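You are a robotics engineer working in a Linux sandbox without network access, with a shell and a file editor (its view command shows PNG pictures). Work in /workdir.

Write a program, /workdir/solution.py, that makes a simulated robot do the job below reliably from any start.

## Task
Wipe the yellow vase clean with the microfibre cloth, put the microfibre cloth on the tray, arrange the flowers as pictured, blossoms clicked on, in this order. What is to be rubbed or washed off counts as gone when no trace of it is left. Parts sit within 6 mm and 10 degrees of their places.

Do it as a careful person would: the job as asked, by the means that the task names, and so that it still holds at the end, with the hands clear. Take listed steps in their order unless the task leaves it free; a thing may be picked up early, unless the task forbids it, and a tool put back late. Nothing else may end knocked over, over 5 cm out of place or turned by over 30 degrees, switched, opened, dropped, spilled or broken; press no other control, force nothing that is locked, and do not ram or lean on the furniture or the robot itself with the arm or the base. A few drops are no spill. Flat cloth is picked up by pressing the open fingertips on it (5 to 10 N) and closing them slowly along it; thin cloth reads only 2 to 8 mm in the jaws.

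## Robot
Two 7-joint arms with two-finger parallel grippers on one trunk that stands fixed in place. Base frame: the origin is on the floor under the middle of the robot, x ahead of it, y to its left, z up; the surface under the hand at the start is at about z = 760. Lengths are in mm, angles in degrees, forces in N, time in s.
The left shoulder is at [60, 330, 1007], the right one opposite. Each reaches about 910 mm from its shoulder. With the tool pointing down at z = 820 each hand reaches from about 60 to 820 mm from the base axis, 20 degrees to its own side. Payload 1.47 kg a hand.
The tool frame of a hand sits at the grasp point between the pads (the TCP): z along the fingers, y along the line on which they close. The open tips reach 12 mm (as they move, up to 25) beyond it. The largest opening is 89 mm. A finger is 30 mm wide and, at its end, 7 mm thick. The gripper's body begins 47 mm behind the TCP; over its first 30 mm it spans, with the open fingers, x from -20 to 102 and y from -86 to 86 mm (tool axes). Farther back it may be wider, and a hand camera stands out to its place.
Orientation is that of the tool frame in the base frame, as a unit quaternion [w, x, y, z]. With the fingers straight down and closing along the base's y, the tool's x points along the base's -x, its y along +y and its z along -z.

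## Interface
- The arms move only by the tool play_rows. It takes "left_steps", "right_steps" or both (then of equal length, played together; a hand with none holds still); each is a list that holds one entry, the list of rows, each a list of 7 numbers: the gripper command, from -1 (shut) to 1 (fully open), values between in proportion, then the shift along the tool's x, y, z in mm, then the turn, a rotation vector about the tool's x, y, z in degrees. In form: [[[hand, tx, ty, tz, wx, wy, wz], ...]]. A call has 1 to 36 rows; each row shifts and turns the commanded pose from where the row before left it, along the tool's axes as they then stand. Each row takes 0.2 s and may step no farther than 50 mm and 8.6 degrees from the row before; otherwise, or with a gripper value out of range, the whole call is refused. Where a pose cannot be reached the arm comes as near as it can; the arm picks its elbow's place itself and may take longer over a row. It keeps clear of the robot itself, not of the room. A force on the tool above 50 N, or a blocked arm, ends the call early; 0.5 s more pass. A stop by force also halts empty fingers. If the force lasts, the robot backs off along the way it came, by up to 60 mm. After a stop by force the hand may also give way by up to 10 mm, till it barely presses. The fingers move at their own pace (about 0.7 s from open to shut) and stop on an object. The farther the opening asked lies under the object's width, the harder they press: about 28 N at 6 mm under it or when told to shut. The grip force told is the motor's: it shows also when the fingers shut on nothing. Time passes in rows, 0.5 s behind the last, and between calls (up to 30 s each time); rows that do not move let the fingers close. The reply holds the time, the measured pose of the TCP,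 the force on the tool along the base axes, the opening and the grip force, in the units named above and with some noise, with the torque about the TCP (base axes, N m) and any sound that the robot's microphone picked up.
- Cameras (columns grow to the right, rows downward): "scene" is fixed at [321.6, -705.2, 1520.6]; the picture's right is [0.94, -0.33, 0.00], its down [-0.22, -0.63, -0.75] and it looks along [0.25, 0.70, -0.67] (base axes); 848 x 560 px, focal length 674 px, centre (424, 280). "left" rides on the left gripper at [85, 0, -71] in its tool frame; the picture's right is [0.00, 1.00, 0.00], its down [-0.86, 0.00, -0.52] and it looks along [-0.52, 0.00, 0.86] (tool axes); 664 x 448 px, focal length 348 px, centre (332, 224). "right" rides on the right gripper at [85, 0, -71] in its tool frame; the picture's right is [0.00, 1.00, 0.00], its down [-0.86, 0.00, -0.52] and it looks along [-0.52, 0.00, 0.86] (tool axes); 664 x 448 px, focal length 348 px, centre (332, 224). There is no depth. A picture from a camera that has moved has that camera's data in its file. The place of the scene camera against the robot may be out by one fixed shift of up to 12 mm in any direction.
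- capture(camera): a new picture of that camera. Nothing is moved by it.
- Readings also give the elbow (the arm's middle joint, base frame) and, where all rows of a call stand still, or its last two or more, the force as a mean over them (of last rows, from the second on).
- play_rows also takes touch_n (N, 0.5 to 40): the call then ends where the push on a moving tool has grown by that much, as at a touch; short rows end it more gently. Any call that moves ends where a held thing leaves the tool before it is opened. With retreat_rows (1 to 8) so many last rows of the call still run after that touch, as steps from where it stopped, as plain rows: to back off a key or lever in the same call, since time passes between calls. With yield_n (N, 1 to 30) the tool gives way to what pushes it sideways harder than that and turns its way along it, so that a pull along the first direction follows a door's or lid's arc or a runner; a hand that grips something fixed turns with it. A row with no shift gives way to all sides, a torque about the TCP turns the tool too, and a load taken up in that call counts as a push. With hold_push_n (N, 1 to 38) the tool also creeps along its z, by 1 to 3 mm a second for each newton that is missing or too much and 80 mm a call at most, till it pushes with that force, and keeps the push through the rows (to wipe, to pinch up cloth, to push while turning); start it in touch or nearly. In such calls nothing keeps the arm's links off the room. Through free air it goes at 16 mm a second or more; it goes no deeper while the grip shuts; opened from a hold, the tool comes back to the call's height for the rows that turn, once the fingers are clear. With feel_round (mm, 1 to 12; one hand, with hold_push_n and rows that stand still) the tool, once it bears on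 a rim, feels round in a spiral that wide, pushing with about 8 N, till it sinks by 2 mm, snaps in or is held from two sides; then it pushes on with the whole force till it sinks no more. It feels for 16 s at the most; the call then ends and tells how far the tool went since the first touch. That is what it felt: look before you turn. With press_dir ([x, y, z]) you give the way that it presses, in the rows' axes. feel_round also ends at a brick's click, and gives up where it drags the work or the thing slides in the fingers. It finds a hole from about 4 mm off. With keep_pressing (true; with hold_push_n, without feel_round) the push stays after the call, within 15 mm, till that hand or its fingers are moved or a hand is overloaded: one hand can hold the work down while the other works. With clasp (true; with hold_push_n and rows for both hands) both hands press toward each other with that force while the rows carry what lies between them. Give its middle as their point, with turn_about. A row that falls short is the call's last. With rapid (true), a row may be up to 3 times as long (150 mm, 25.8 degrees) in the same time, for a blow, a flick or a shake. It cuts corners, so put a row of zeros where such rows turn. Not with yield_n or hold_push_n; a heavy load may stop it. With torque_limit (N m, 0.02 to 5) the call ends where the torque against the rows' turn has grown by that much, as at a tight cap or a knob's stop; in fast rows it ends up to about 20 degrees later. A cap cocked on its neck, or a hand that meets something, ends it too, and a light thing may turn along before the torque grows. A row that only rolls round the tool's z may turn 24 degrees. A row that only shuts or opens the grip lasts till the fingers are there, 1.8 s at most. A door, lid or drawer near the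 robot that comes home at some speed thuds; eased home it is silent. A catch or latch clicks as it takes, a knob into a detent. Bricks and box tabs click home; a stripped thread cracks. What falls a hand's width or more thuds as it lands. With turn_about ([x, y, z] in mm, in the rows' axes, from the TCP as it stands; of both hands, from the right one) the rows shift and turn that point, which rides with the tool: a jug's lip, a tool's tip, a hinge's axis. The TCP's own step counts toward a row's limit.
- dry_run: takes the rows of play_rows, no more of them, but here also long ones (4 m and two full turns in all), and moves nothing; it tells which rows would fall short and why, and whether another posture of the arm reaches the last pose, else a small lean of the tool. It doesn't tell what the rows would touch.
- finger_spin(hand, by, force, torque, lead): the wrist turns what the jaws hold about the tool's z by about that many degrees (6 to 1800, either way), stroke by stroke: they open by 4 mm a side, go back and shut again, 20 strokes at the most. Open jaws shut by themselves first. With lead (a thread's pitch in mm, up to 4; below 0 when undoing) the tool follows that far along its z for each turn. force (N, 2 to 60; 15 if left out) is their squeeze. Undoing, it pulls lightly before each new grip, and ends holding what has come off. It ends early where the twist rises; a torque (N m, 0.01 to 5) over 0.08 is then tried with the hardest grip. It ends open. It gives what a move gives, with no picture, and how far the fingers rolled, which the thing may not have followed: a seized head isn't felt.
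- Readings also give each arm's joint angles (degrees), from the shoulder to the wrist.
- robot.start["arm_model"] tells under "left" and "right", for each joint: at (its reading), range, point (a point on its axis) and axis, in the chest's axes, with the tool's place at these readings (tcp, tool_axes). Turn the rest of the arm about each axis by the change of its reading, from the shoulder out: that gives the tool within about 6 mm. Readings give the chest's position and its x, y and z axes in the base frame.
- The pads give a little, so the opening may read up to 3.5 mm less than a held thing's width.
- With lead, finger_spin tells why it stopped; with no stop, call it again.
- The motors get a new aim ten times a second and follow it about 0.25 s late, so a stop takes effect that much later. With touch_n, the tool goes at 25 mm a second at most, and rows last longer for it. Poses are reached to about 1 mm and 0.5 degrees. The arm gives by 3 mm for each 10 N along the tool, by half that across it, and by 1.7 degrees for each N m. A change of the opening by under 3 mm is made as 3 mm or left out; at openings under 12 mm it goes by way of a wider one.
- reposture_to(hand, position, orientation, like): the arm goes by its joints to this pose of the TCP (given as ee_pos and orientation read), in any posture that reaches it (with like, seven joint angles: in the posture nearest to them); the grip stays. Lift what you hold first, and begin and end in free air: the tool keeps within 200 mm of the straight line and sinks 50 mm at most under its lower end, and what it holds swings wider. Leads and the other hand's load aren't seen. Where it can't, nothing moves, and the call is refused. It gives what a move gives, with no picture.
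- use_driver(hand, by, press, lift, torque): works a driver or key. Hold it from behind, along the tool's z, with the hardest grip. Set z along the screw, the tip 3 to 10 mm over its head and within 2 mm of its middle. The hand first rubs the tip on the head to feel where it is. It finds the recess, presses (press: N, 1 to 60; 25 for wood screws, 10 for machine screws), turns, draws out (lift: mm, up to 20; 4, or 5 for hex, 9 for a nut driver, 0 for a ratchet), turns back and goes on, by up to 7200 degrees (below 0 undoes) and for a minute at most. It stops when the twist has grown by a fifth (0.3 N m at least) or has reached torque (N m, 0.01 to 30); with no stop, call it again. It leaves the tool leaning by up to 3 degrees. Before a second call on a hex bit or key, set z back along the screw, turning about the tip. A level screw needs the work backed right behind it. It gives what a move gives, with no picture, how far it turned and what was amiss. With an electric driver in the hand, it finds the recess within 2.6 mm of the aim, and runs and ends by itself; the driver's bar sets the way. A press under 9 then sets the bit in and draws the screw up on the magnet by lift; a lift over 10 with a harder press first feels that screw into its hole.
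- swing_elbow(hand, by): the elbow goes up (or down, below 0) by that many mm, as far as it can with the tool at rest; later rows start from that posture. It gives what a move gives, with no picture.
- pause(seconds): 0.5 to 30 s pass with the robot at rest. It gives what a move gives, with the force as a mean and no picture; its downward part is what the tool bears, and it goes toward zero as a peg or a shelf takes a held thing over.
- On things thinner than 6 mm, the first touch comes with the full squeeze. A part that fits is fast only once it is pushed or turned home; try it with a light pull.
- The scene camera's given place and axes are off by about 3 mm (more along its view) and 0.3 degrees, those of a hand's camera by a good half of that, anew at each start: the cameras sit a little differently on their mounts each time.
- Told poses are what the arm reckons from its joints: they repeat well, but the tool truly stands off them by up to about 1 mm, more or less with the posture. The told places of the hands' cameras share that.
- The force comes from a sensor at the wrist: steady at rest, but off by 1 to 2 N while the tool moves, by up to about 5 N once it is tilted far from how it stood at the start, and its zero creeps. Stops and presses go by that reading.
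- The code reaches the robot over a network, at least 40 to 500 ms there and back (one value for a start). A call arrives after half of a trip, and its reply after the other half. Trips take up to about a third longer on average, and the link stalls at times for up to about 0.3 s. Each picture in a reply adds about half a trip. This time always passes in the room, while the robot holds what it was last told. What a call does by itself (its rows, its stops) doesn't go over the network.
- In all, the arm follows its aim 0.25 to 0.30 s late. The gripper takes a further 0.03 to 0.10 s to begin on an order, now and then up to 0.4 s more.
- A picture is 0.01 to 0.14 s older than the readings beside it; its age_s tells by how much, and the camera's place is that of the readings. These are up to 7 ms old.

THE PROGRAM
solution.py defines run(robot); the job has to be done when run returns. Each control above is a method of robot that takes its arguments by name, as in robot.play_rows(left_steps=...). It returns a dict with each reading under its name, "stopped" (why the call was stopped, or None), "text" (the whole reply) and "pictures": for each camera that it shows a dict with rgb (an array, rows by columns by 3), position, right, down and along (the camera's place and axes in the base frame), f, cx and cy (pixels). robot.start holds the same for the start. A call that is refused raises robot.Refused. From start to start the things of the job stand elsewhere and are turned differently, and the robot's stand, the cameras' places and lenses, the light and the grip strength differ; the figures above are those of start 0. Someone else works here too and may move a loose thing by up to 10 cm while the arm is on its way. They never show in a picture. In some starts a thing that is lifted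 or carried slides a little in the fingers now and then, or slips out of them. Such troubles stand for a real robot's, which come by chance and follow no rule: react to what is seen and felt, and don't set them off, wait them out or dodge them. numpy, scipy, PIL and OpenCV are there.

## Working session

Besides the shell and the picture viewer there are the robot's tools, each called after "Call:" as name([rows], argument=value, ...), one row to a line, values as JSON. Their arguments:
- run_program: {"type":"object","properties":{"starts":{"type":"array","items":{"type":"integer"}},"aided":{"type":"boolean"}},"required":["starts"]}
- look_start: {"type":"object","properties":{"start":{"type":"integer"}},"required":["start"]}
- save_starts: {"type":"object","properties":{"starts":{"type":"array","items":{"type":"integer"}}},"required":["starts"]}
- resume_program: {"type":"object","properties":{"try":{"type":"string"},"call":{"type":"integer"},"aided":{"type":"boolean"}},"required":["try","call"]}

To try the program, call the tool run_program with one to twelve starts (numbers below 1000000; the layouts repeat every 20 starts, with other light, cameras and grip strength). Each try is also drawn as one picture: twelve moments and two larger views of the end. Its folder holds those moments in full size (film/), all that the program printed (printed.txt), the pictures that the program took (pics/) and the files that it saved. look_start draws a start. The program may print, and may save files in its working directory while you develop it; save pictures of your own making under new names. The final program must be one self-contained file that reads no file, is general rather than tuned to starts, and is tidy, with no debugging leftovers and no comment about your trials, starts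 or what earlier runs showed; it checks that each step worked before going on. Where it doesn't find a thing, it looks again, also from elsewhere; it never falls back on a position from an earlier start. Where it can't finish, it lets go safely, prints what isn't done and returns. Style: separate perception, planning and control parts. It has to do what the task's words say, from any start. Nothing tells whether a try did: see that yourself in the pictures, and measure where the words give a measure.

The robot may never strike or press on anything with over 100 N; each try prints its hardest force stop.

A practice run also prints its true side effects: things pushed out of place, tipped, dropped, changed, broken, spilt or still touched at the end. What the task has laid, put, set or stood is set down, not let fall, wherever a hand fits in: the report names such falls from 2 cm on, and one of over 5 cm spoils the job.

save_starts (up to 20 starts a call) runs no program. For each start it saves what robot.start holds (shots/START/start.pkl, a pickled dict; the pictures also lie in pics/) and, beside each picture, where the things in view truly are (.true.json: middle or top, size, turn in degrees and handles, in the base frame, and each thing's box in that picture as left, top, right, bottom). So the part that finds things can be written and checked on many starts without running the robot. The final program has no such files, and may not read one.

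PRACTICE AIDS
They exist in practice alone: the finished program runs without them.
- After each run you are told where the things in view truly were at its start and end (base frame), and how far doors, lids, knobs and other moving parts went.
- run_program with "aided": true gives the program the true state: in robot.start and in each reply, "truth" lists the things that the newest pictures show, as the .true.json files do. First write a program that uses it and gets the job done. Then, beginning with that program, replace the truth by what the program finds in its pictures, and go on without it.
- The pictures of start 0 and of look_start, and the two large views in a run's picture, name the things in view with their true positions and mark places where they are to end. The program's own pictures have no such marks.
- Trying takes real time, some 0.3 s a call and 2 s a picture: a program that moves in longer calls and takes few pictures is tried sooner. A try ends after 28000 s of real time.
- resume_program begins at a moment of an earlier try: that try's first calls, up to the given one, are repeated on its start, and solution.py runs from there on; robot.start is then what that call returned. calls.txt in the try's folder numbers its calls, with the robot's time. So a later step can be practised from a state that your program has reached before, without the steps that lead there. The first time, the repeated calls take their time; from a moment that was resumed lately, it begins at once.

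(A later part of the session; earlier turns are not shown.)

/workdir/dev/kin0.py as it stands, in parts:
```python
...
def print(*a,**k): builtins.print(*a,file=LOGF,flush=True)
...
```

```bash
cd /workdir; ls; ls src dev runs; wc -l src/*.py; cat src/a_head.py src/b_shapes.py
```

```text
dev
pics
runs
shots
solution.py
src
start0
v
dev:
all.py
am.py
base0.py
dbg.py
e1.py
e10.py
e2.py
e3.py
e4.py
e5.py
e6.py
e7.py
e8.py
e9.py
kin0.py
mock0.py
mont.py
s1.py
t1.py
t2.py
t3.py
t4.py
t5.py
vt.py
w1.py

runs:
002_start0
003_start16
004_start16
005_start16
006_start16
007_start16
008_start16
009_start16
010_start16
011_start1
011_start2
011_start3
012_start3
013_start3
014_start16
015_start16
016_start20
016_start24
016_start25
016_start26
016_start29
016_start30
016_start31
016_start32
016_start33
016_start34
016_start35
016_start39

src:
a_head.py
b_shapes.py
d_plan.py
f_arm.py
  135 src/a_head.py
   62 src/b_shapes.py
  218 src/d_plan.py
  103 src/f_arm.py
  518 total
"""Wipe the yellow vase, put the cloth on the tray and build the oleander posy.

The file has four parts: the shapes of the things and of the robot, perception
(pictures to poses), planning (poses to joint angles and paths) and control
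(moves, skills and the job). Lengths are in mm, angles in degrees, forces in N.
A pose is a 4 x 4 matrix in the base frame; most functions take stacks of them.
"""
import itertools
import math
from dataclasses import dataclass, field

import cv2
import numpy as np
from scipy import ndimage
from scipy.optimize import least_squares
from scipy.sparse import csgraph
from scipy.spatial.transform import Rotation


class Trouble(Exception):
    """A step did not work out; the caller may look again and retry."""


# =============================================================================
# Geometry
# =============================================================================
X, Y, Z = np.eye(3)


def norm(v):
    return np.linalg.norm(v, axis=-1)


def unit(v):
    v = np.asarray(v, float)
    return v / np.maximum(norm(v), 1e-9)[..., None]


def dot(a, b):
    return np.sum(np.multiply(a, b), axis=-1)


def heading(azimuth, elevation=0.0):
    """Unit vectors with the given azimuth and elevation."""
    a, e = np.broadcast_arrays(np.radians(azimuth), np.radians(elevation))
    return np.stack([np.cos(a) * np.cos(e), np.sin(a) * np.cos(e), np.sin(e)], -1)


def azimuth_of(v):
    return np.degrees(np.arctan2(v[..., 1], v[..., 0]))


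def angle_between(a, b):
    return np.degrees(np.arccos(np.clip(dot(unit(a), unit(b)), -1, 1)))


def wrap(angle, period=360.0):
    return (angle + period / 2) % period - period / 2


def pose(position=(0, 0, 0), axes=np.eye(3)):
    position, axes = np.asarray(position, float), np.asarray(axes, float)
    out = np.zeros(np.broadcast_shapes(position.shape[:-1], axes.shape[:-2]) + (4, 4))
    out[..., :3, :3], out[..., :3, 3], out[..., 3, 3] = axes, position, 1.0
    return out


def turn(axis, angle):
    """Poses turned about an axis through the origin."""
    vector = np.radians(np.asarray(angle, float))[..., None] * unit(axis)
    axes = Rotation.from_rotvec(vector.reshape(-1, 3)).as_matrix()
    return pose(axes=axes.reshape(vector.shape[:-1] + (3, 3)))


def frame(position, z, x=None):
    """Poses with the given z axis and with x as near as can be to the given one."""
    z = unit(z)
    if x is None:
        x = np.where(np.abs(z[..., 2:]) > 0.8, X, Z)
    y = unit(np.cross(z, x))
    return pose(position, np.stack(np.broadcast_arrays(np.cross(y, z), y, z), -1))


def origin(t):
    return t[..., :3, 3]


def axis_of(t, index=2):
    return t[..., :3, index]


def inverse(t):
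    axes = np.swapaxes(t[..., :3, :3], -1, -2)
    return pose(-np.einsum("...ij,...j->...i", axes, origin(t)), axes)


def carry(t, points):
    """Points given in the frames t, in the base frame."""
    points = np.asarray(points, float)
    if points.ndim == 1:
        return t[..., :3, :3] @ points + origin(t)
    return points @ np.swapaxes(t[..., :3, :3], -1, -2) + origin(t)[..., None, :]


def shifted(t, offset):
    """The poses moved by an offset along the base axes."""
    return pose(offset) @ t


def backed(t, distance):
    """Tool poses drawn back along their fingers."""
    return t @ pose(-np.multiply.outer(distance, Z))


def turn_between(a, b):
    """Rotation vector from pose a to pose b, in a's axes."""
    return Rotation.from_matrix(a[:3, :3].T @ b[:3, :3]).as_rotvec(degrees=True)


def blend(a, b, count):
    """Poses in equal steps along the straight way from a to b, both included."""
    share = np.linspace(0, 1, count + 1)[:, None]
    axes = a[:3, :3] @ Rotation.from_rotvec(share * turn_between(a, b), degrees=True).as_matrix()
    return pose(origin(a) + share * (origin(b) - origin(a)), axes)


def grid(*values):
    """All combinations of the values, as one flat array for each of them."""
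    return [g.ravel().astype(float) for g in np.meshgrid(*values, indexing="ij")]


def ring(radius, height, count=16):
    return radius * heading(np.arange(count) * 360.0 / count) + height * Z


# =============================================================================
# Shapes of the things and of the hand
# =============================================================================
TABLE_Z = 760.0

VASE_HEIGHTS = (0, 10, 25, 45, 60, 75, 90, 105, 120, 130, 144)
VASE_RADII = (28, 38, 47, 51.5, 50, 46, 40, 34, 31, 31.5, 36)
VASE_RIM_WIDTH = 71.0

HOLDER_SEAT = 122.0          # height of the seated holder's underside in the vase
HOLDER_TUBE_WIDTH = 13.0
# Mouths of the five tubes in the holder's frame, the middle one first; z points out.
HOLDER_MOUTHS = frame(
    np.vstack([56.0 * Z, ring(25.5, 33.7, 4)]),
    np.vstack([Z, heading(np.arange(4) * 90.0, 70.0)]))

# A sprig's frame sits at the end of its stem, with z toward the peg.
SPRIG_LENGTH = 118.0
SPRIG_SINKS = 30.0
BUD_TOP, BUD_WIDTH = 111.0, 11.0

# A blossom's frame sits at the mouth of its tube, with z toward the petals and x to a petal's tip.
PETAL_HEIGHT, PETAL_REACH = 21.5, 17.3
PEG_SINKS = 7.0

STAND_SIZE = np.array([240.0, 220.0, 12.0])
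STAND_SOCKETS = ((88, 70), (88, 0), (88, -70), (32, 30), (32, -30))
STAND_PEGS = ((-30, 78), (-30, 25), (-30, -28), (-85, 78), (-85, 25))
SOCKET_HEIGHT = 40.0
TRAY_SIZE = np.array([355.0, 262.0, 5.0])
LEAFLET_SIZE, LEAFLET_LEAN = (420.0, 297.0), 30.0

FULL_OPENING = 88.8
CAMERA_IN_TOOL = pose([85.0, 0.0, -71.0], np.array(
    [[0, 1, 0], [-0.8552, 0, -0.5183], [-0.5183, 0, 0.8552]]).T)


def finger_reach(opening):
    """How far the fingertips stand beyond the TCP."""
    return float(np.interp(opening, (0, 12, 30, 55, 72, 89), (24, 25, 24.5, 22, 18.5, 12)))


def hand_balls(opening):
    """Balls (x, y, z, radius) that fill the hand, in the tool frame; the fingers come first."""
    half, tip = opening / 2, finger_reach(opening)
    knuckle = np.array([0, np.interp(opening, (0, 30, 55, 89), (43, 56, 66, 76)),
                        np.interp(opening, (0, 30, 55, 89), (-45, -47, -53, -66)), 13])
    hinge = np.array([0, half + 11, tip - 44, 13])
    finger = [(x, half + 3.3, tip - z, 3.3) for x in (-12.3, -6, 0, 6, 12.3) for z in (3.3, 9)]
    finger += [(x, half + 6.3, tip - z, 6.5) for x in (-9.3, 0, 9.3) for z in (18, 27, 36)]
    finger += [hinge + (x, 0, 0, -3) for x in (-7, 7)] + [(hinge + knuckle) / 2, knuckle]
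    body = [(3, y, z, r) for y in (-27, 0, 27) for z, r in ((-68, 33), (-100, 37), (-130, 39))]
    camera = [(92, 0, -82, 27), (65, 0, -105, 15), (-46, 0, -92, 24), (-46, 0, -110, 24)]
    wrist = [(0, 0, -165, 50), (0, 45, -165, 20), (0, 0, -210, 55), (0, 0, -250, 58)]
    finger = np.array(finger, float)
    return np.vstack([finger, finger * (1, -1, 1, 1), body, camera, wrist])


def vase_radius(height):
    return np.interp(height, VASE_HEIGHTS, VASE_RADII)
```

```bash
cd /workdir; cat src/d_plan.py src/f_arm.py
```

```text
# =============================================================================
# Planning: kinematics, clearance and paths
# =============================================================================
class Kinematics:
    """Forward and inverse kinematics of one arm, for many poses at once."""

    LEVER = 300.0  # weighs turns against shifts

    def __init__(self, start, side):
        model, chest = start["arm_model"][side], np.array(start["chest position"], float)
        self.rest = np.array(model["at"], float)
        self.limits = np.array(model["range"], float) + (6, -6)
        self.limits[3] = (20, 166)
        self.points = np.array(model["point"], float) + chest
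        self.axes = unit(model["axis"])
        tool_axes = Rotation.from_matrix(np.array(model["tool_axes"], float).T).as_matrix()
        self.tool = pose(np.array(model["tcp"], float) + chest, tool_axes)
        self.skew = np.array([np.cross(np.eye(3), a) for a in self.axes])

    def forward(self, joints):
        """Tool poses, and a point on each joint's axis with that axis."""
        angles = np.radians(np.atleast_2d(joints) - self.rest)[..., None, None]
        count = len(angles)
        rotation, shift = np.tile(np.eye(3), (count, 1, 1)), np.zeros((count, 3))
        points, axes = np.empty((count, 7, 3)), np.empty((count, 7, 3))
        for i, skew in enumerate(self.skew):
            points[:, i], axes[:, i] = rotation @ self.points[i] + shift, rotation @ self.axes[i]
            rotation = rotation @ (np.eye(3) + np.sin(angles[:, i]) * skew
                                   + (1 - np.cos(angles[:, i])) * (skew @ skew))
            shift = points[:, i] - rotation @ self.points[i]
        return pose(shift, rotation) @ self.tool, points, axes

    def _error(self, joints, goals):
        tool, points, axes = self.forward(joints)
        r = goals[..., :3, :3] @ tool[:, :3, :3].transpose(0, 2, 1)
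        sine = (r[:, (2, 0, 1), (1, 2, 0)] - r[:, (1, 2, 0), (2, 0, 1)]) / 2
        angle = np.arctan2(norm(sine), (np.trace(r, axis1=1, axis2=2) - 1) / 2)
        error = np.hstack([(origin(goals) - origin(tool)) / self.LEVER, unit(sine) * angle[:, None]])
        levers = np.cross(axes, origin(tool)[:, None] - points) / self.LEVER
        return error, np.concatenate([levers, axes], 2).transpose(0, 2, 1)

    def follow(self, joints, goals, rounds=5, relax=0):
        """Joint angles near the given ones that reach the goals, and whether they do.

        During the first `relax` rounds the elbow and wrist also drift to an easy posture.
        """
        joints = np.array(np.atleast_2d(joints), float)
        for i in range(rounds):
            error, jacobian = self._error(joints, goals)
            wish = np.radians(joints) * (0, 0, -0.4, 0, -0.2, 0, 0) * (i < relax)
            square = jacobian @ jacobian.transpose(0, 2, 1) + 4e-4 * np.eye(6)
            rest = error[..., None] - jacobian @ wish[..., None]
            step = np.degrees((jacobian.transpose(0, 2, 1) @ np.linalg.solve(square, rest))[..., 0] + wish)
            joints += step * np.minimum(1, 30 / np.maximum(np.abs(step).max(1), 1e-9))[:, None]
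            if relax:
                joints[:, 6] = wrap(joints[:, 6])
            joints[:, :6] = np.clip(joints[:, :6], self.limits[:6, 0], self.limits[:6, 1])
        reached = norm(self._error(joints, goals)[0]) * self.LEVER < 1.0
        return joints, reached & (np.abs(joints[:, 6]) < self.limits[6, 1])

    def solve(self, goals):
        """Elbow-up joint angles for the goals, and whether they reach them."""
        wrist = carry(goals, -250.0 * Z) - self.points[0]
        joints = np.tile([0.0, -5.0, 0.0, 110.0, 0.0, 65.0, 0.0], (len(goals), 1))
        joints[:, 0] = azimuth_of(wrist) * np.sign(self.axes[0, 2])
        tool, _, axes = self.forward(joints)
        x_now, x_goal = axis_of(tool, 0), axis_of(goals, 0)
        joints[:, 6] = np.degrees(np.arctan2(dot(np.cross(x_now, x_goal), axes[:, 6]), dot(x_now, x_goal)))
        return self.follow(joints, goals, rounds=18, relax=12)

    def strain(self, joints):
        """How awkward the postures are: 0 is easy, 1 is near some limit."""
        size = np.abs(joints)
        terms = [(size[:, 2] / 70) ** 2, (size[:, 4] / 110) ** 2, (size[:, 6] / 170) ** 8,
                 np.clip((55 - joints[:, 3]) / 35, 0, 1) ** 2, np.clip((joints[:, 3] - 150) / 16, 0, 1) ** 2,
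                 np.clip(1 - size[:, 5] / 20, 0, 1) * (0.2 + size[:, 4] / 60)]
        return np.sum(terms, axis=0)

    def balls(self, joints, hand):
        """Centres and radii of balls that fill the hand (given in the tool frame) and the arm."""
        tool, points, axes = self.forward(joints)
        shoulder, elbow, wrist = points[:, 0], points[:, 3], points[:, 4]
        forearm = axes[:, 4] * np.sign(dot(axes[:, 4], elbow - wrist))[:, None]
        links = [wrist + d * forearm for d in (0, 70, 140, 210, 280)]
        links += [elbow + share * (shoulder - elbow) for share in (0, 0.33, 0.66, 1)]
        radii = (72, 62, 62, 62, 66, 95, 85, 85, 105)
        centres = np.concatenate([carry(tool, hand[:, :3]), np.stack(links, 1)], 1)
        return centres, np.concatenate([hand[:, 3], radii])


class Obstacles:
    """The table top with rods (two ends, radius) and boxes (pose, half sizes) on it."""

    def __init__(self, rods=(), boxes=(), floor=TABLE_Z):
        self.rods, self.boxes, self.floor = list(rods), list(boxes), floor

    def __add__(self, other):
        return Obstacles(self.rods + other.rods, self.boxes + other.boxes, max(self.floor, other.floor))

    def distance(self, points):
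        """Distance of each point from the nearest surface."""
        flat = points.reshape(-1, 3).astype(np.float32)
        nearest = flat[:, 2] - self.floor
        if self.rods:
            starts, ends, radii = (np.array(v, np.float32) for v in zip(*self.rods))
            spans = ends - starts
            lengths = np.maximum(dot(spans, spans), 1e-6)
            centre = flat.mean(0)
            starts = starts - centre
            for i in range(0, len(flat), 8000):
                part = flat[i:i + 8000] - centre
                along = part @ spans.T - dot(starts, spans)
                share = np.clip(along / lengths, 0, 1)
                square = (dot(part, part)[:, None] - 2 * part @ starts.T + dot(starts, starts)
                          - share * (2 * along - share * lengths))
                gaps = np.sqrt(np.maximum(square, 0)) - radii
                nearest[i:i + 8000] = np.minimum(nearest[i:i + 8000], gaps.min(1))
        for place, half in self.boxes:
            excess = np.abs(carry(inverse(place), flat)) - half
            nearest = np.minimum(nearest, norm(np.maximum(excess, 0)) + np.minimum(excess.max(1), 0))
        return nearest.reshape(points.shape[:-1])

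    def clearance(self, centres, radii):
        """The least gap around each set of balls."""
        return (self.distance(centres) - radii).min(-1)


def ball_obstacles(centres, radii):
    return Obstacles([(c, c, r) for c, r in zip(centres, radii)])


@dataclass
class Reach:
    """What one arm can do among the obstacles, with the hand as it is (balls in the tool frame)."""
    kinematics: Kinematics
    hand: np.ndarray
    obstacles: Obstacles

    def hand_gap(self, tools):
        return self.obstacles.clearance(carry(tools, self.hand[:, :3]), self.hand[:, 3])

    def gap(self, joints):
        return self.obstacles.clearance(*self.kinematics.balls(joints, self.hand))

    def rate(self, stages, least_gap, joints=None):
        """Judge candidates that pass through the stacks of tool poses in turn.

        Returns the joint angles at the first stage, the least gap on the way and the
        worst strain, which is infinite where a candidate does not work.
        """
        count = len(stages[0])
        first, gaps, strain = np.zeros((count, 7)), np.full(count, np.inf), np.full(count, np.inf)
        alive = np.arange(count)
        for stage in reversed(stages):
            if len(alive):
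                gaps[alive] = np.minimum(gaps[alive], self.hand_gap(stage[alive]))
                alive = alive[gaps[alive] >= least_gap]
        if not len(alive):
            return first, gaps, strain
        if joints is None:
            joints, good = self.kinematics.solve(stages[0][alive])
        else:
            joints, good = self.kinematics.follow(np.tile(joints, (len(alive), 1)), stages[0][alive], 8)
        first[alive], worst = joints, self.kinematics.strain(joints)
        for stage in stages[1:]:
            before = joints
            joints, reached = self.kinematics.follow(joints, stage[alive])
            good &= reached & (np.abs(joints - before).max(1) < 35)
            worst = np.maximum(worst, self.kinematics.strain(joints))
        if good.any():
            gaps[alive[good]] = np.minimum.reduce(
                [gaps[alive[good]], self.gap(joints[good]), self.gap(first[alive[good]])])
        good &= gaps[alive] >= least_gap
        strain[alive[good]] = worst[good]
        return first, gaps, strain

    def path(self, start, goal, margin):
        """Joint angles to pass through from start to goal, keeping the margin where the ends allow."""
        ends = np.array([start, goal])
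        end_tools, end_gaps = self.kinematics.forward(ends)[0], self.gap(ends)

        def free(a, b):
            count = int(np.abs(a - b) @ (1, 1, 1, 0.7, 0.4, 0.4, 0.2) / 2) + 3
            joints = np.linspace(a, b, count)
            away = norm(origin(self.kinematics.forward(joints)[0])[:, None] - origin(end_tools))
            need = np.minimum(margin, (end_gaps - 3 + 0.1 * away).min(1))
            return np.all(self.gap(joints) >= need)

        if free(start, goal):
            return [goal]
        nodes = [start, goal]
        for joints, tool in zip(ends, end_tools):
            inward = unit((self.kinematics.points[0] - origin(tool)) * (1, 1, 0))
            up, back, side = grid((0, 60, 130, 220), (-80, 0, 80, 170), (-120, 0, 120))
            offsets = up[:, None] * Z + back[:, None] * inward + side[:, None] * np.cross(Z, inward)
            tools = np.vstack([shifted(tool, offsets), backed(tool, np.array([40.0, 90.0, 150.0]))])
            found, good = self.kinematics.follow(np.tile(joints, (len(tools), 1)), tools, 8)
            nodes += list(found[good & (self.gap(found) >= margin)])
        nodes = np.array(nodes)
        lengths = norm((nodes[:, None] - nodes) * (1, 1, 1, 0.8, 0.5, 0.5, 0.3)) + 15
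        checked = set()
        for _ in range(400):
            distance, before = csgraph.dijkstra(lengths, indices=0, return_predecessors=True)
            if not np.isfinite(distance[1]):
                break
            route = [1]
            while route[0]:
                route.insert(0, before[route[0]])
            for a, b in zip(route, route[1:]):
                if (a, b) not in checked and not free(nodes[a], nodes[b]):
                    lengths[a, b] = lengths[b, a] = 0
                    break
                checked.add((a, b))
            else:
                return list(nodes[route[1:]])
        raise Trouble("no clear path")


# =============================================================================
# Control: one arm
# =============================================================================
class Arm:
    """Moves one arm and keeps its readings."""

    GIVE = 0.8  # the commanded pose runs ahead of a pressing tool by so many mm for each newton

    def __init__(self, robot, side):
        self.robot, self.side = robot, side
        self.kinematics = Kinematics(robot.start, side)
        self.command = 1.0
        self.load = np.zeros((0, 4))  # balls that fill what the hand holds, in the tool frame
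        self._read(robot.start)
        self.aim = self.tool

    def _read(self, reply):
        w, x, y, z = reply[f"{self.side}_orientation"]
        self.tool = pose(reply[f"{self.side}_ee_pos"], Rotation.from_quat([x, y, z, w]).as_matrix())
        self.joints = np.array(reply[f"{self.side}_joint angles"], float)
        self.force = np.array(reply.get(f"{self.side}_mean force", reply[f"{self.side}_wrist_force"]), float)
        self.opening = float(reply[f"{self.side}_grip_width"])
        self.heard, self.stopped = str(reply.get("heard") or ""), reply.get("stopped")

    def hand(self, opening=None):
        return np.vstack([hand_balls(self.opening if opening is None else opening), self.load])

    def balls(self):
        centres, radii = self.kinematics.balls(self.joints, self.hand())
        return centres[0], radii

    def play(self, rows, **options):
        """Play the rows; tells whether they ran to their end."""
        for i in range(0, len(rows), 36):
            steps = [[float(value) for value in row] for row in rows[i:i + 36]]
            self._read(self.robot.play_rows(**{f"{self.side}_steps": [steps]}, **options))
            if self.stopped:
                self.aim = self.tool
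                return False
        return True

    def move(self, *goals, step=45.0, opening=None, **options):
        """Go through the tool poses in straight lines; tells whether nothing stopped the hand."""
        if opening is not None:
            self.command = min(1.0, 2 * opening / FULL_OPENING - 1)
        rows = []
        for goal in goals:
            count = max(norm(origin(goal) - origin(self.aim)) / step, norm(turn_between(self.aim, goal)) / 8.4)
            way = blend(self.aim, goal, max(1, math.ceil(count)))
            rows += [[self.command, *origin(inverse(a) @ b), *turn_between(a, b)] for a, b in zip(way, way[1:])]
            self.aim = goal
        return self.play(rows, **options)

    def error(self, goal):
        return norm(origin(goal) - origin(self.tool)) + 2 * norm(turn_between(self.tool, goal))

    def go(self, *goals, **options):
        """Move through free air and make sure of arriving."""
        if not self.move(*goals, **options):
            raise Trouble(f"the {self.side} hand was stopped: {self.stopped}")
        if self.error(goals[-1]) > 3.5:
            self.aim = self.tool
            self.move(goals[-1], step=15)
            if self.error(goals[-1]) > 6:
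                self.aim = self.tool
                raise Trouble(f"the {self.side} hand does not arrive")

    def touch(self, goal, force, step=4.0):
        """Creep toward the goal; tells whether the hand met something on the way."""
        return not self.move(goal, step=step, touch_n=force)

    def grip(self, opening):
        """Set the opening; 0 shuts the fingers with full force."""
        self.move(self.aim, opening=opening)
        return self.opening

    def wait(self, seconds=0.5):
        self._read(self.robot.pause(seconds=seconds))

    def swing(self, goal, splits=3):
        """Go to the joint angles along the straight line in joint space."""
        way = origin(self.kinematics.forward(np.linspace(self.joints, goal, 9))[0])
        bulge = norm(way - np.linspace(way[0], way[-1], 9)).max()
        sag = min(way[0, 2], way[-1, 2]) - way[:, 2].min()
        tool = self.kinematics.forward(goal)[0][0]
        if splits == 0 or (bulge < 120 and sag < 25):
            x, y, z, w = Rotation.from_matrix(tool[:3, :3]).as_quat().tolist()
            try:
                self._read(self.robot.reposture_to(hand=self.side, position=origin(tool).tolist(),
                                                   orientation=[w, x, y, z], like=goal.tolist()))
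            except self.robot.Refused:
                if splits == 0:
                    return self.go(tool)
            else:
                self.aim = tool
                if self.stopped or self.error(tool) > 15:
                    self.aim = self.tool
                    raise Trouble(f"the {self.side} arm was stopped: {self.stopped}")
                return None
        self.swing((self.joints + goal) / 2, splits - 1)
        return self.swing(goal, splits - 1)
```

```bash
cd /workdir; cat dev/dbg.py dev/mock0.py dev/w1.py dev/s1.py dev/vt.py
```

```text
import pickle,time,builtins
LOGF=open('log.txt','a'); T0=time.time(); NOW=[0.0]; NSHOT=[0]
def log(*a):
    builtins.print('%6.1f %5.0f'%(NOW[0],time.time()-T0),*[np.round(x.astype(float),1).tolist() if isinstance(x,np.ndarray) else (round(float(x),2) if isinstance(x,(float,np.floating)) else x) for x in a],file=LOGF,flush=True)
class Spy:
    def __init__(s,r): s.r=r; s.start=r.start; s.Refused=r.Refused; s.n=0; s.truth=r.start.get('truth'); s.last={}
    def __getattr__(s,name):
        def call(**kw):
            try: rep=getattr(s.r,name)(**kw)
            except s.Refused as e:
                log('   #REFUSED',name,str(e)); raise
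            s.n+=1; NOW[0]=rep.get('time_s',NOW[0])
            if rep.get('truth'): s.truth=rep['truth']
            if name=='capture':
                p=dict(rep['pictures'][kw['camera']]); p['truth']=rep.get('truth'); p['cam']=kw['camera']; p['read']=dict(s.last)
                pickle.dump(p,open('shot%03d.pkl'%NSHOT[0],'wb')); log('   #%d shot'%s.n,NSHOT[0],kw['camera']); NSHOT[0]+=1
            else:
                s.last.update({k:v for k,v in rep.items() if k.startswith(('left','right'))})
                side=kw.get('hand') or ('left' if 'left_steps' in kw else 'right')
                g=lambda k:rep.get(side+'_'+k)
                log('   #%d'%s.n,name[:4],side[0],g('ee_pos'),'F',g('wrist_force'),'w',g('grip_width'),'q',[round(x) for x in g('joint angles')],{k:v for k,v in kw.items() if k in('touch_n','hold_push_n')} or '',rep.get('heard') or '',(rep.get('stopped') or '')[:90])
            return rep
        return call
def things(robot,name): return [t for t in (robot.truth or []) if name in t['name']]
import sys,os,pickle,numpy as np
s=int(sys.argv[1]); os.makedirs(f'/tmp/m_start{s}',exist_ok=True); os.chdir(f'/tmp/m_start{s}'); os.system('rm -f *')
G={}; exec(open('/workdir/solution.py').read(),G); globals().update({k:v for k,v in G.items() if not k.startswith('__')})
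class Mock:
    class Refused(Exception): pass
    def __init__(s,n):
        s.start=pickle.load(open(f'/workdir/shots/{n%20}/start.pkl','rb')); s.t=0
        s.K={a:Kinematics(s.start,a) for a in('left','right')}; s.q={a:np.array(s.start[a+'_joint angles']) for a in s.K}; s.w={a:88.8 for a in s.K}
        s.aim={a:s.K[a].forward(s.q[a])[0][0] for a in s.K}
    def rep(s,stopped=None):
        o={'time_s':s.t,'stopped':stopped,'text':''}
        for a in s.K:
            T=s.K[a].forward(s.q[a])[0][0]; x,y,z,w=Rotation.from_matrix(T[:3,:3]).as_quat()
            o.update({a+'_ee_pos':origin(T).round(1).tolist(),a+'_orientation':[w,x,y,z],a+'_joint angles':s.q[a].tolist(),a+'_wrist_force':[0,0,0],a+'_grip_width':s.w[a]})
        return o
    def play_rows(s,left_steps=None,right_steps=None,touch_n=None,**k):
        a='left' if left_steps else 'right'; rows=(left_steps or right_steps)[0]; s.t+=0.6
        for i,r in enumerate(rows):
            assert -1<=r[0]<=1 and np.linalg.norm(r[1:4])<=50 and np.linalg.norm(r[4:])<=8.6,r
            s.aim[a]=s.aim[a]@pose(r[1:4],Rotation.from_rotvec(r[4:],degrees=True).as_matrix()); s.q[a]=s.K[a].follow(s.q[a],s.aim[a][None])[0][0]; s.w[a]=(r[0]+1)*44.4; s.t+=0.2
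            g=ball_obstacles(*[(c[0],r) for c,r in [s.K['left'].balls(s.q['left'],hand_balls(s.w['left']))]][0]); g.floor=0; g=g.clearance(*s.K['right'].balls(s.q['right'],hand_balls(s.w['right'])))[0]
            if g<15: print('GAP',s.t,g)
            if touch_n and i>0.6*len(rows): return s.rep('touch')
        return s.rep()
    def reposture_to(s,hand,position,orientation,like):
        s.t+=1+abs(s.q[hand]-like).max()/45; s.q[hand]=np.array(like); s.aim[hand]=s.K[hand].forward(s.q[hand])[0][0]; return s.rep()
    def pause(s,seconds): s.t+=seconds; return s.rep()
    def capture(s,camera): return {'pictures':s.start['pictures'],'truth':[]}
G['run'](Mock(s)); print(open('log.txt').read())
def run(robot):
    robot=Spy(robot); pickle.dump(robot.start,open('start.pkl','wb'))
    L,R=Arm(robot,'left'),Arm(robot,'right')
    import json
    tt=[]
    s=int(__import__('os').getcwd().split('start')[-1])%20
    for c in('scene','left','right'): tt+=json.load(open(f'/workdir/shots/{s}/pics/000_{c}.true.json'))['things']
    f=lambda n:[t for t in tt if n in t['name']][0]
    V=np.array(f('yellow vase')['centre'],float); V[2]=TABLE_Z; am=f('yellow vase')['yaw']-94
    C=np.array(f('cloth')['centre'],float); C[2]=TABLE_Z
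    obs=Obstacles([(V+40*Z,V+100*Z,52),(C+(148,26,0),C+(148,26,230),55)])
    def travel(a,b,T,margin=20):
        re=Reach(a.kinematics,a.hand(),obs+ball_obstacles(*b.balls()))
        q,ok=a.kinematics.solve(T[None]); log('ik',ok,q,a.kinematics.strain(q))
        for w in re.path(a.joints,q[0],margin): a.swing(w)
    AZ=100; rot=wrap(AZ-am); CAM=-30
    hold=frame(V+143*Z,-Z,heading(am+CAM))
    pick=frame(C+60*Z,-Z,X)
    travel(L,R,shifted(pick,100*Z))
    travel(R,L,shifted(hold,70*Z)); R.go(hold); R.grip(0); robot.capture(camera='right')
    hold2=pose(V)@turn(Z,rot)@pose(-V)@hold
    R.go(hold2); R.move(shifted(hold2,-6*Z),step=3); robot.capture(camera='right'); log(things(robot,'yellow'))
    L.go(pick,opening=60)
    L.touch(shifted(pick,-45*Z),4,5)
    L.play([[2*w/FULL_OPENING-1,0,0,0,0,0,0] for w in np.linspace(52,4,7)]+[[-1,0,0,0,0,0,0]],hold_push_n=7); L.command=-1; L.aim=L.tool
    def surf(az,h,off):
        n=heading(AZ+az,15); z=-heading(AZ+az*0.7,26)
        return frame(V+h*Z+vase_radius(h)*heading(AZ+az)+off*n-25*z,z,np.cross(Z,z))
    up=shifted(pick,100*Z); ready=shifted(surf(0,80,80),30*Z)
    mid=shifted(blend(up,ready,2)[1],70*Y); L.move(up,mid,ready); L.aim=L.tool; L.go(surf(0,80,35)); f0=L.force.copy(); robot.capture(camera='right'); robot.capture(camera='scene')
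    L.touch(surf(0,80,-5),3,5); n=heading(AZ,15); off=(origin(L.tool)-origin(surf(0,80,0)))@n; log('off',off,L.force-f0)
    robot.capture(camera='right'); robot.capture(camera='scene')
    for k,deep in enumerate((3,6)):
        way=[surf(a,h,off-deep) for a in(-12,0,12,0) for h in (55,70,84,96,84,70,55)]
        L.move(*way,surf(0,80,off-deep)); log('force',L.force-f0); robot.capture(camera='right')
        L.move(surf(0,80,off+60)); robot.capture(camera='right'); log(things(robot,'yellow'))
        if k==0: L.move(surf(0,80,off+15)); L.move(surf(0,80,off),step=8)
    L.move(ready,mid,up); L.aim=L.tool; L.move(shifted(pick,-15*Z),step=25); L.touch(shifted(pick,-45*Z),3,5); L.grip(60); L.move(up); robot.capture(camera='left')
    log(things(robot,'cloth'))
    R.move(hold2); R.move(hold); R.grip(FULL_OPENING); R.move(shifted(hold,70*Z)); robot.capture(camera='right')
    for i in range(4): R.wait(2)
    robot.capture(camera='scene')
def camera_pose(position,along,up): 
    return frame(position,along,np.cross(along,up))@inverse(CAMERA_IN_TOOL)
def run(robot):
    robot=Spy(robot); pickle.dump(robot.start,open('start.pkl','wb'))
    L,R=Arm(robot,'left'),Arm(robot,'right')
    obs=Obstacles(boxes=[(pose((700,0,760)),np.array([480,900,270]))])
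    def travel(a,b,T,margin=20):
        re=Reach(a.kinematics,a.hand(),obs+ball_obstacles(*b.balls()))
        q,ok=a.kinematics.solve(T[None])
        for w in re.path(a.joints,q[0],margin): a.swing(w)
    def view(a,b,x,y):
        p=np.array([x,y,1200.]); travel(a,b,camera_pose(p,-Z,unit((p-a.kinematics.points[0])*(1,1,0))+X)); robot.capture(camera=a.side)
    travel(R,L,frame((300,-400,1130),-Z,X))
    for x,y in ((370,70),(620,40),(640,250),(420,280)): view(L,R,x,y)
    travel(L,R,frame((300,400,1130),-Z,X))
    for x,y in ((330,-330),(560,-330),(570,-130),(330,-100)): view(R,L,x,y)
import numpy as np,cv2,pickle,glob,json
from mont import mont
def unit(v):
    v=np.asarray(v,float); return v/np.linalg.norm(v)
def L(run,i): return pickle.load(open(glob.glob(f'/workdir/runs/{run:03d}_*')[0]+f'/shot{i:03d}.pkl','rb'))
def proj(p,X):
    d=np.asarray(X,float)-p['position']; z=d@p['along']
    return np.stack([p['cx']+p['f']*(d@p['right'])/z,p['cy']+p['f']*(d@p['down'])/z],-1)
def ray(p,uv): return unit(p['along']+p['right']*(uv[0]-p['cx'])/p['f']+p['down']*(uv[1]-p['cy'])/p['f'])
def tri(obs):
    A=np.zeros((3,3));b=np.zeros(3)
    for p,uv in obs:
        d=ray(p,uv);M=np.eye(3)-np.outer(d,d);A+=M;b+=M@p['position']
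    X=np.linalg.solve(A,b); return X,[np.round(proj(p,X)-uv,1) for p,uv in obs]
def rect(p,o,ex,ey,xr,yr,s=6,grid=5,gain=1.0):
    xs=np.arange(xr[0],xr[1],1/s);ys=np.arange(yr[1],yr[0],-1/s)
    X=np.asarray(o,float)+xs[None,:,None]*np.asarray(ex)+ys[:,None,None]*np.asarray(ey)
    uv=(proj(p,X)-0.5).astype(np.float32)
    im=cv2.remap(p['rgb'],uv[...,0],uv[...,1],cv2.INTER_CUBIC)
    im=(255*(im/255.)**(1/gain)).astype(np.uint8); ov=im.copy()
    for x in range(-300,300,grid):
        c=(255,255,0) if x==0 else (255,255,255)
        if xr[0]<=x<xr[1]:
            u=int(round((x-xr[0])*s)); cv2.line(ov,(u,0),(u,len(ys)),c,1)
            if x%(2*grid)==0: cv2.putText(im,str(x),(u-8,len(ys)-4),0,0.4,(255,0,0),1)
        if yr[0]<x<=yr[1]:
            v=int(round((yr[1]-x)*s)); cv2.line(ov,(0,v),(len(xs),v),c,1)
            if x%(2*grid)==0: cv2.putText(im,str(x),(2,v+4),0,0.4,(255,0,0),1)
    return cv2.addWeighted(im,0.75,ov,0.25,0)
def side(p,o,ax,xr,yr,**k):
    ax=unit(ax); ex=unit(np.cross(np.asarray(o)+ax*np.mean(yr)-p['position'],ax)); return rect(p,o,ex,ax,xr,yr,**k)
def truth(s):
    out={}
    for c in ['scene','right','left']:
        for t in json.load(open(f'/workdir/shots/{s}/pics/000_{c}.true.json'))['things']:
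            out[(t['name'],tuple(t.get('centre',t.get('top'))))]=t
    return list(out.values())
def S0(s): return pickle.load(open(f'/workdir/shots/{s}/start.pkl','rb'))
def crop(p,X,h=60,s=4,gain=1.3):
    u,v=proj(p,X).round().astype(int); im=cv2.copyMakeBorder(p['rgb'],400,400,400,400,0)[v+400-h:v+400+h,u+400-h:u+400+h]
    return cv2.resize((255*(im/255.)**(1/gain)).astype(np.uint8),None,fx=s,fy=s,interpolation=cv2.INTER_CUBIC)
```

```bash
cd /workdir/dev; cat all.py mont.py; python3 all.py 16:20 - 3 640; python3 - <<'E'
import pickle
p=pickle.load(open('/workdir/runs/016_start20/shot005.pkl','rb'))
print({k:v for k,v in p.items() if k not in('rgb','truth','read')})
for t in p['truth']: print(t)
E
```

```text
import sys,glob,pickle,cv2
from mont import mont
a=sys.argv[1].split(':')
d=glob.glob('/workdir/runs/%03d_start%s'%(int(a[0]),a[1] if len(a)>1 else '*'))[0]
fs=sorted(glob.glob(d+'/shot*.pkl'))
if len(sys.argv)>2 and sys.argv[2]!='-': fs=[fs[int(i)] for i in sys.argv[2].split(',') if int(i)<len(fs)]
w=int(sys.argv[4]) if len(sys.argv)>4 else 498
mont([cv2.resize(pickle.load(open(f,'rb'))['rgb'],(w,int(w*448/664)),interpolation=cv2.INTER_AREA) for f in fs],'/workdir/v/m.png',int(sys.argv[3]) if len(sys.argv)>3 else 3,1,[f[-7:-4] for f in fs])
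import sys,glob,pickle,numpy as np,cv2
def mont(ims,out,cols=2,scale=1.0,labels=None):
    h=max(i.shape[0] for i in ims); w=max(i.shape[1] for i in ims)
    rows=(len(ims)+cols-1)//cols
    W=np.zeros((rows*h,cols*w,3),np.uint8)
    for k,i in enumerate(ims):
        i=np.ascontiguousarray(i).copy()
        cv2.putText(i,str(labels[k] if labels else k),(4,18),0,0.6,(255,255,0),2)
        W[(k//cols)*h:(k//cols)*h+i.shape[0],(k%cols)*w:(k%cols)*w+i.shape[1]]=i
    if scale!=1: W=cv2.resize(W,None,fx=scale,fy=scale,interpolation=cv2.INTER_CUBIC if scale>1 else cv2.INTER_AREA)
    cv2.imwrite(out,W[...,::-1])
if __name__=='__main__':
    d=sys.argv[1]; ids=[int(x) for x in sys.argv[2].split(',')]
    cols=int(sys.argv[3]) if len(sys.argv)>3 else 2
    sc=float(sys.argv[4]) if len(sys.argv)>4 else 1
    mont([pickle.load(open(f'{d}/shot{i:03d}.pkl','rb'))['rgb'] for i in ids],'/workdir/v/m.png',cols,sc,ids)
{'position': array([ 561. , -330.8, 1199.5]), 'right': array([ 6.0e-04, -1.0e+00,  2.4e-03]), 'down': array([-1.0e+00, -6.0e-04, -1.9e-03]), 'along': array([ 0.0019, -0.0024, -1.    ]), 'f': 347.9, 'cx': 332.0, 'cy': 224.0, 'age_s': 0.037, 'cam': 'right'}
{'name': 'microfibre cloth', 'centre': [769.0, 206.0, 775.0], 'corners': [[829.0, 148.0, 768.0], [823.0, 271.0, 777.0], [699.0, 253.0, 780.0], [716.0, 139.0, 785.0]], 'top_z': 791.0, 'own_corners': [[709.0, 265.0, 768.0], [707.0, 256.0, 774.0], [699.0, 253.0, 780.0], [715.0, 266.0, 785.0]], 'lies_open': 0.27}
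{'name': 'yellow vase', 'centre': [543.0, 91.0, 832.0], 'size': [106.0, 103.0, 144.0], 'yaw': -90.0, 'tilt': 0, 'foot_top_z': [760.0, 904.0]}
{'name': 'tray', 'top': [807.0, 175.0, 765.0], 'size': [262.0, 355.0], 'yaw': -86.0}
{'name': 'stem holder', 'centre': [458.0, -207.0, 800.0], 'size': [76.0, 76.0, 56.0], 'yaw': -88.0, 'tilt': 0, 'foot_top_z': [772.0, 828.0]}
{'name': 'sprig', 'centre': [434.0, -112.0, 785.0], 'size': [37.0, 36.0, 118.0], 'yaw': -21.0, 'tilt': 79, 'foot_top_z': [755.0, 815.0]}
{'name': 'sprig', 'centre': [613.0, -181.0, 785.0], 'size': [37.0, 36.0, 118.0], 'yaw': 136.0, 'tilt': 79, 'foot_top_z': [755.0, 815.0]}
{'name': 'sprig', 'centre': [674.0, -263.0, 772.0], 'size': [37.0, 36.0, 118.0], 'yaw': -21.0, 'tilt': 81, 'foot_top_z': [740.0, 804.0]}
{'name': 'sprig', 'centre': [562.0, -294.0, 771.0], 'size': [37.0, 36.0, 118.0], 'yaw': 105.0, 'tilt': 81, 'foot_top_z': [736.0, 805.0]}
{'name': 'sprig', 'centre': [538.0, -60.0, 785.0], 'size': [37.0, 36.0, 118.0], 'yaw': 130.0, 'tilt': 79, 'foot_top_z': [755.0, 815.0]}
{'name': 'white blossom', 'centre': [358.0, -66.0, 771.0], 'size': [32.0, 33.0, 23.0], 'yaw': -10.0, 'tilt': 0, 'foot_top_z': [760.0, 783.0]}
{'name': 'pink blossom', 'centre': [454.0, 112.0, 771.0], 'size': [32.0, 33.0, 23.0], 'yaw': 100.0, 'tilt': 0, 'foot_top_z': [760.0, 783.0]}
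{'name': 'pink blossom', 'centre': [422.0, -277.0, 771.0], 'size': [32.0, 33.0, 23.0], 'yaw': 89.0, 'tilt': 0, 'foot_top_z': [760.0, 783.0]}
{'name': 'pink blossom', 'centre': [391.0, -9.0, 771.0], 'size': [32.0, 33.0, 23.0], 'yaw': -115.0, 'tilt': 0, 'foot_top_z': [760.0, 783.0]}
{'name': 'pink blossom', 'centre': [529.0, -237.0, 783.0], 'size': [32.0, 33.0, 23.0], 'yaw': -179.0, 'tilt': 0, 'foot_top_z': [772.0, 795.0]}
{'name': 'flower stand', 'centre': [536.0, -136.0, 780.0], 'size': [220.0, 240.0, 40.0], 'yaw': -88.0, 'tilt': 0, 'foot_top_z': [760.0, 800.0]}
{'name': 'oleander posy leaflet', 'centre': [844.0, -259.0, 893.0], 'size': [420.0, 193.0, 265.0], 'yaw': -82.0, 'tilt': 0, 'foot_top_z': [760.0, 1025.0]}
```

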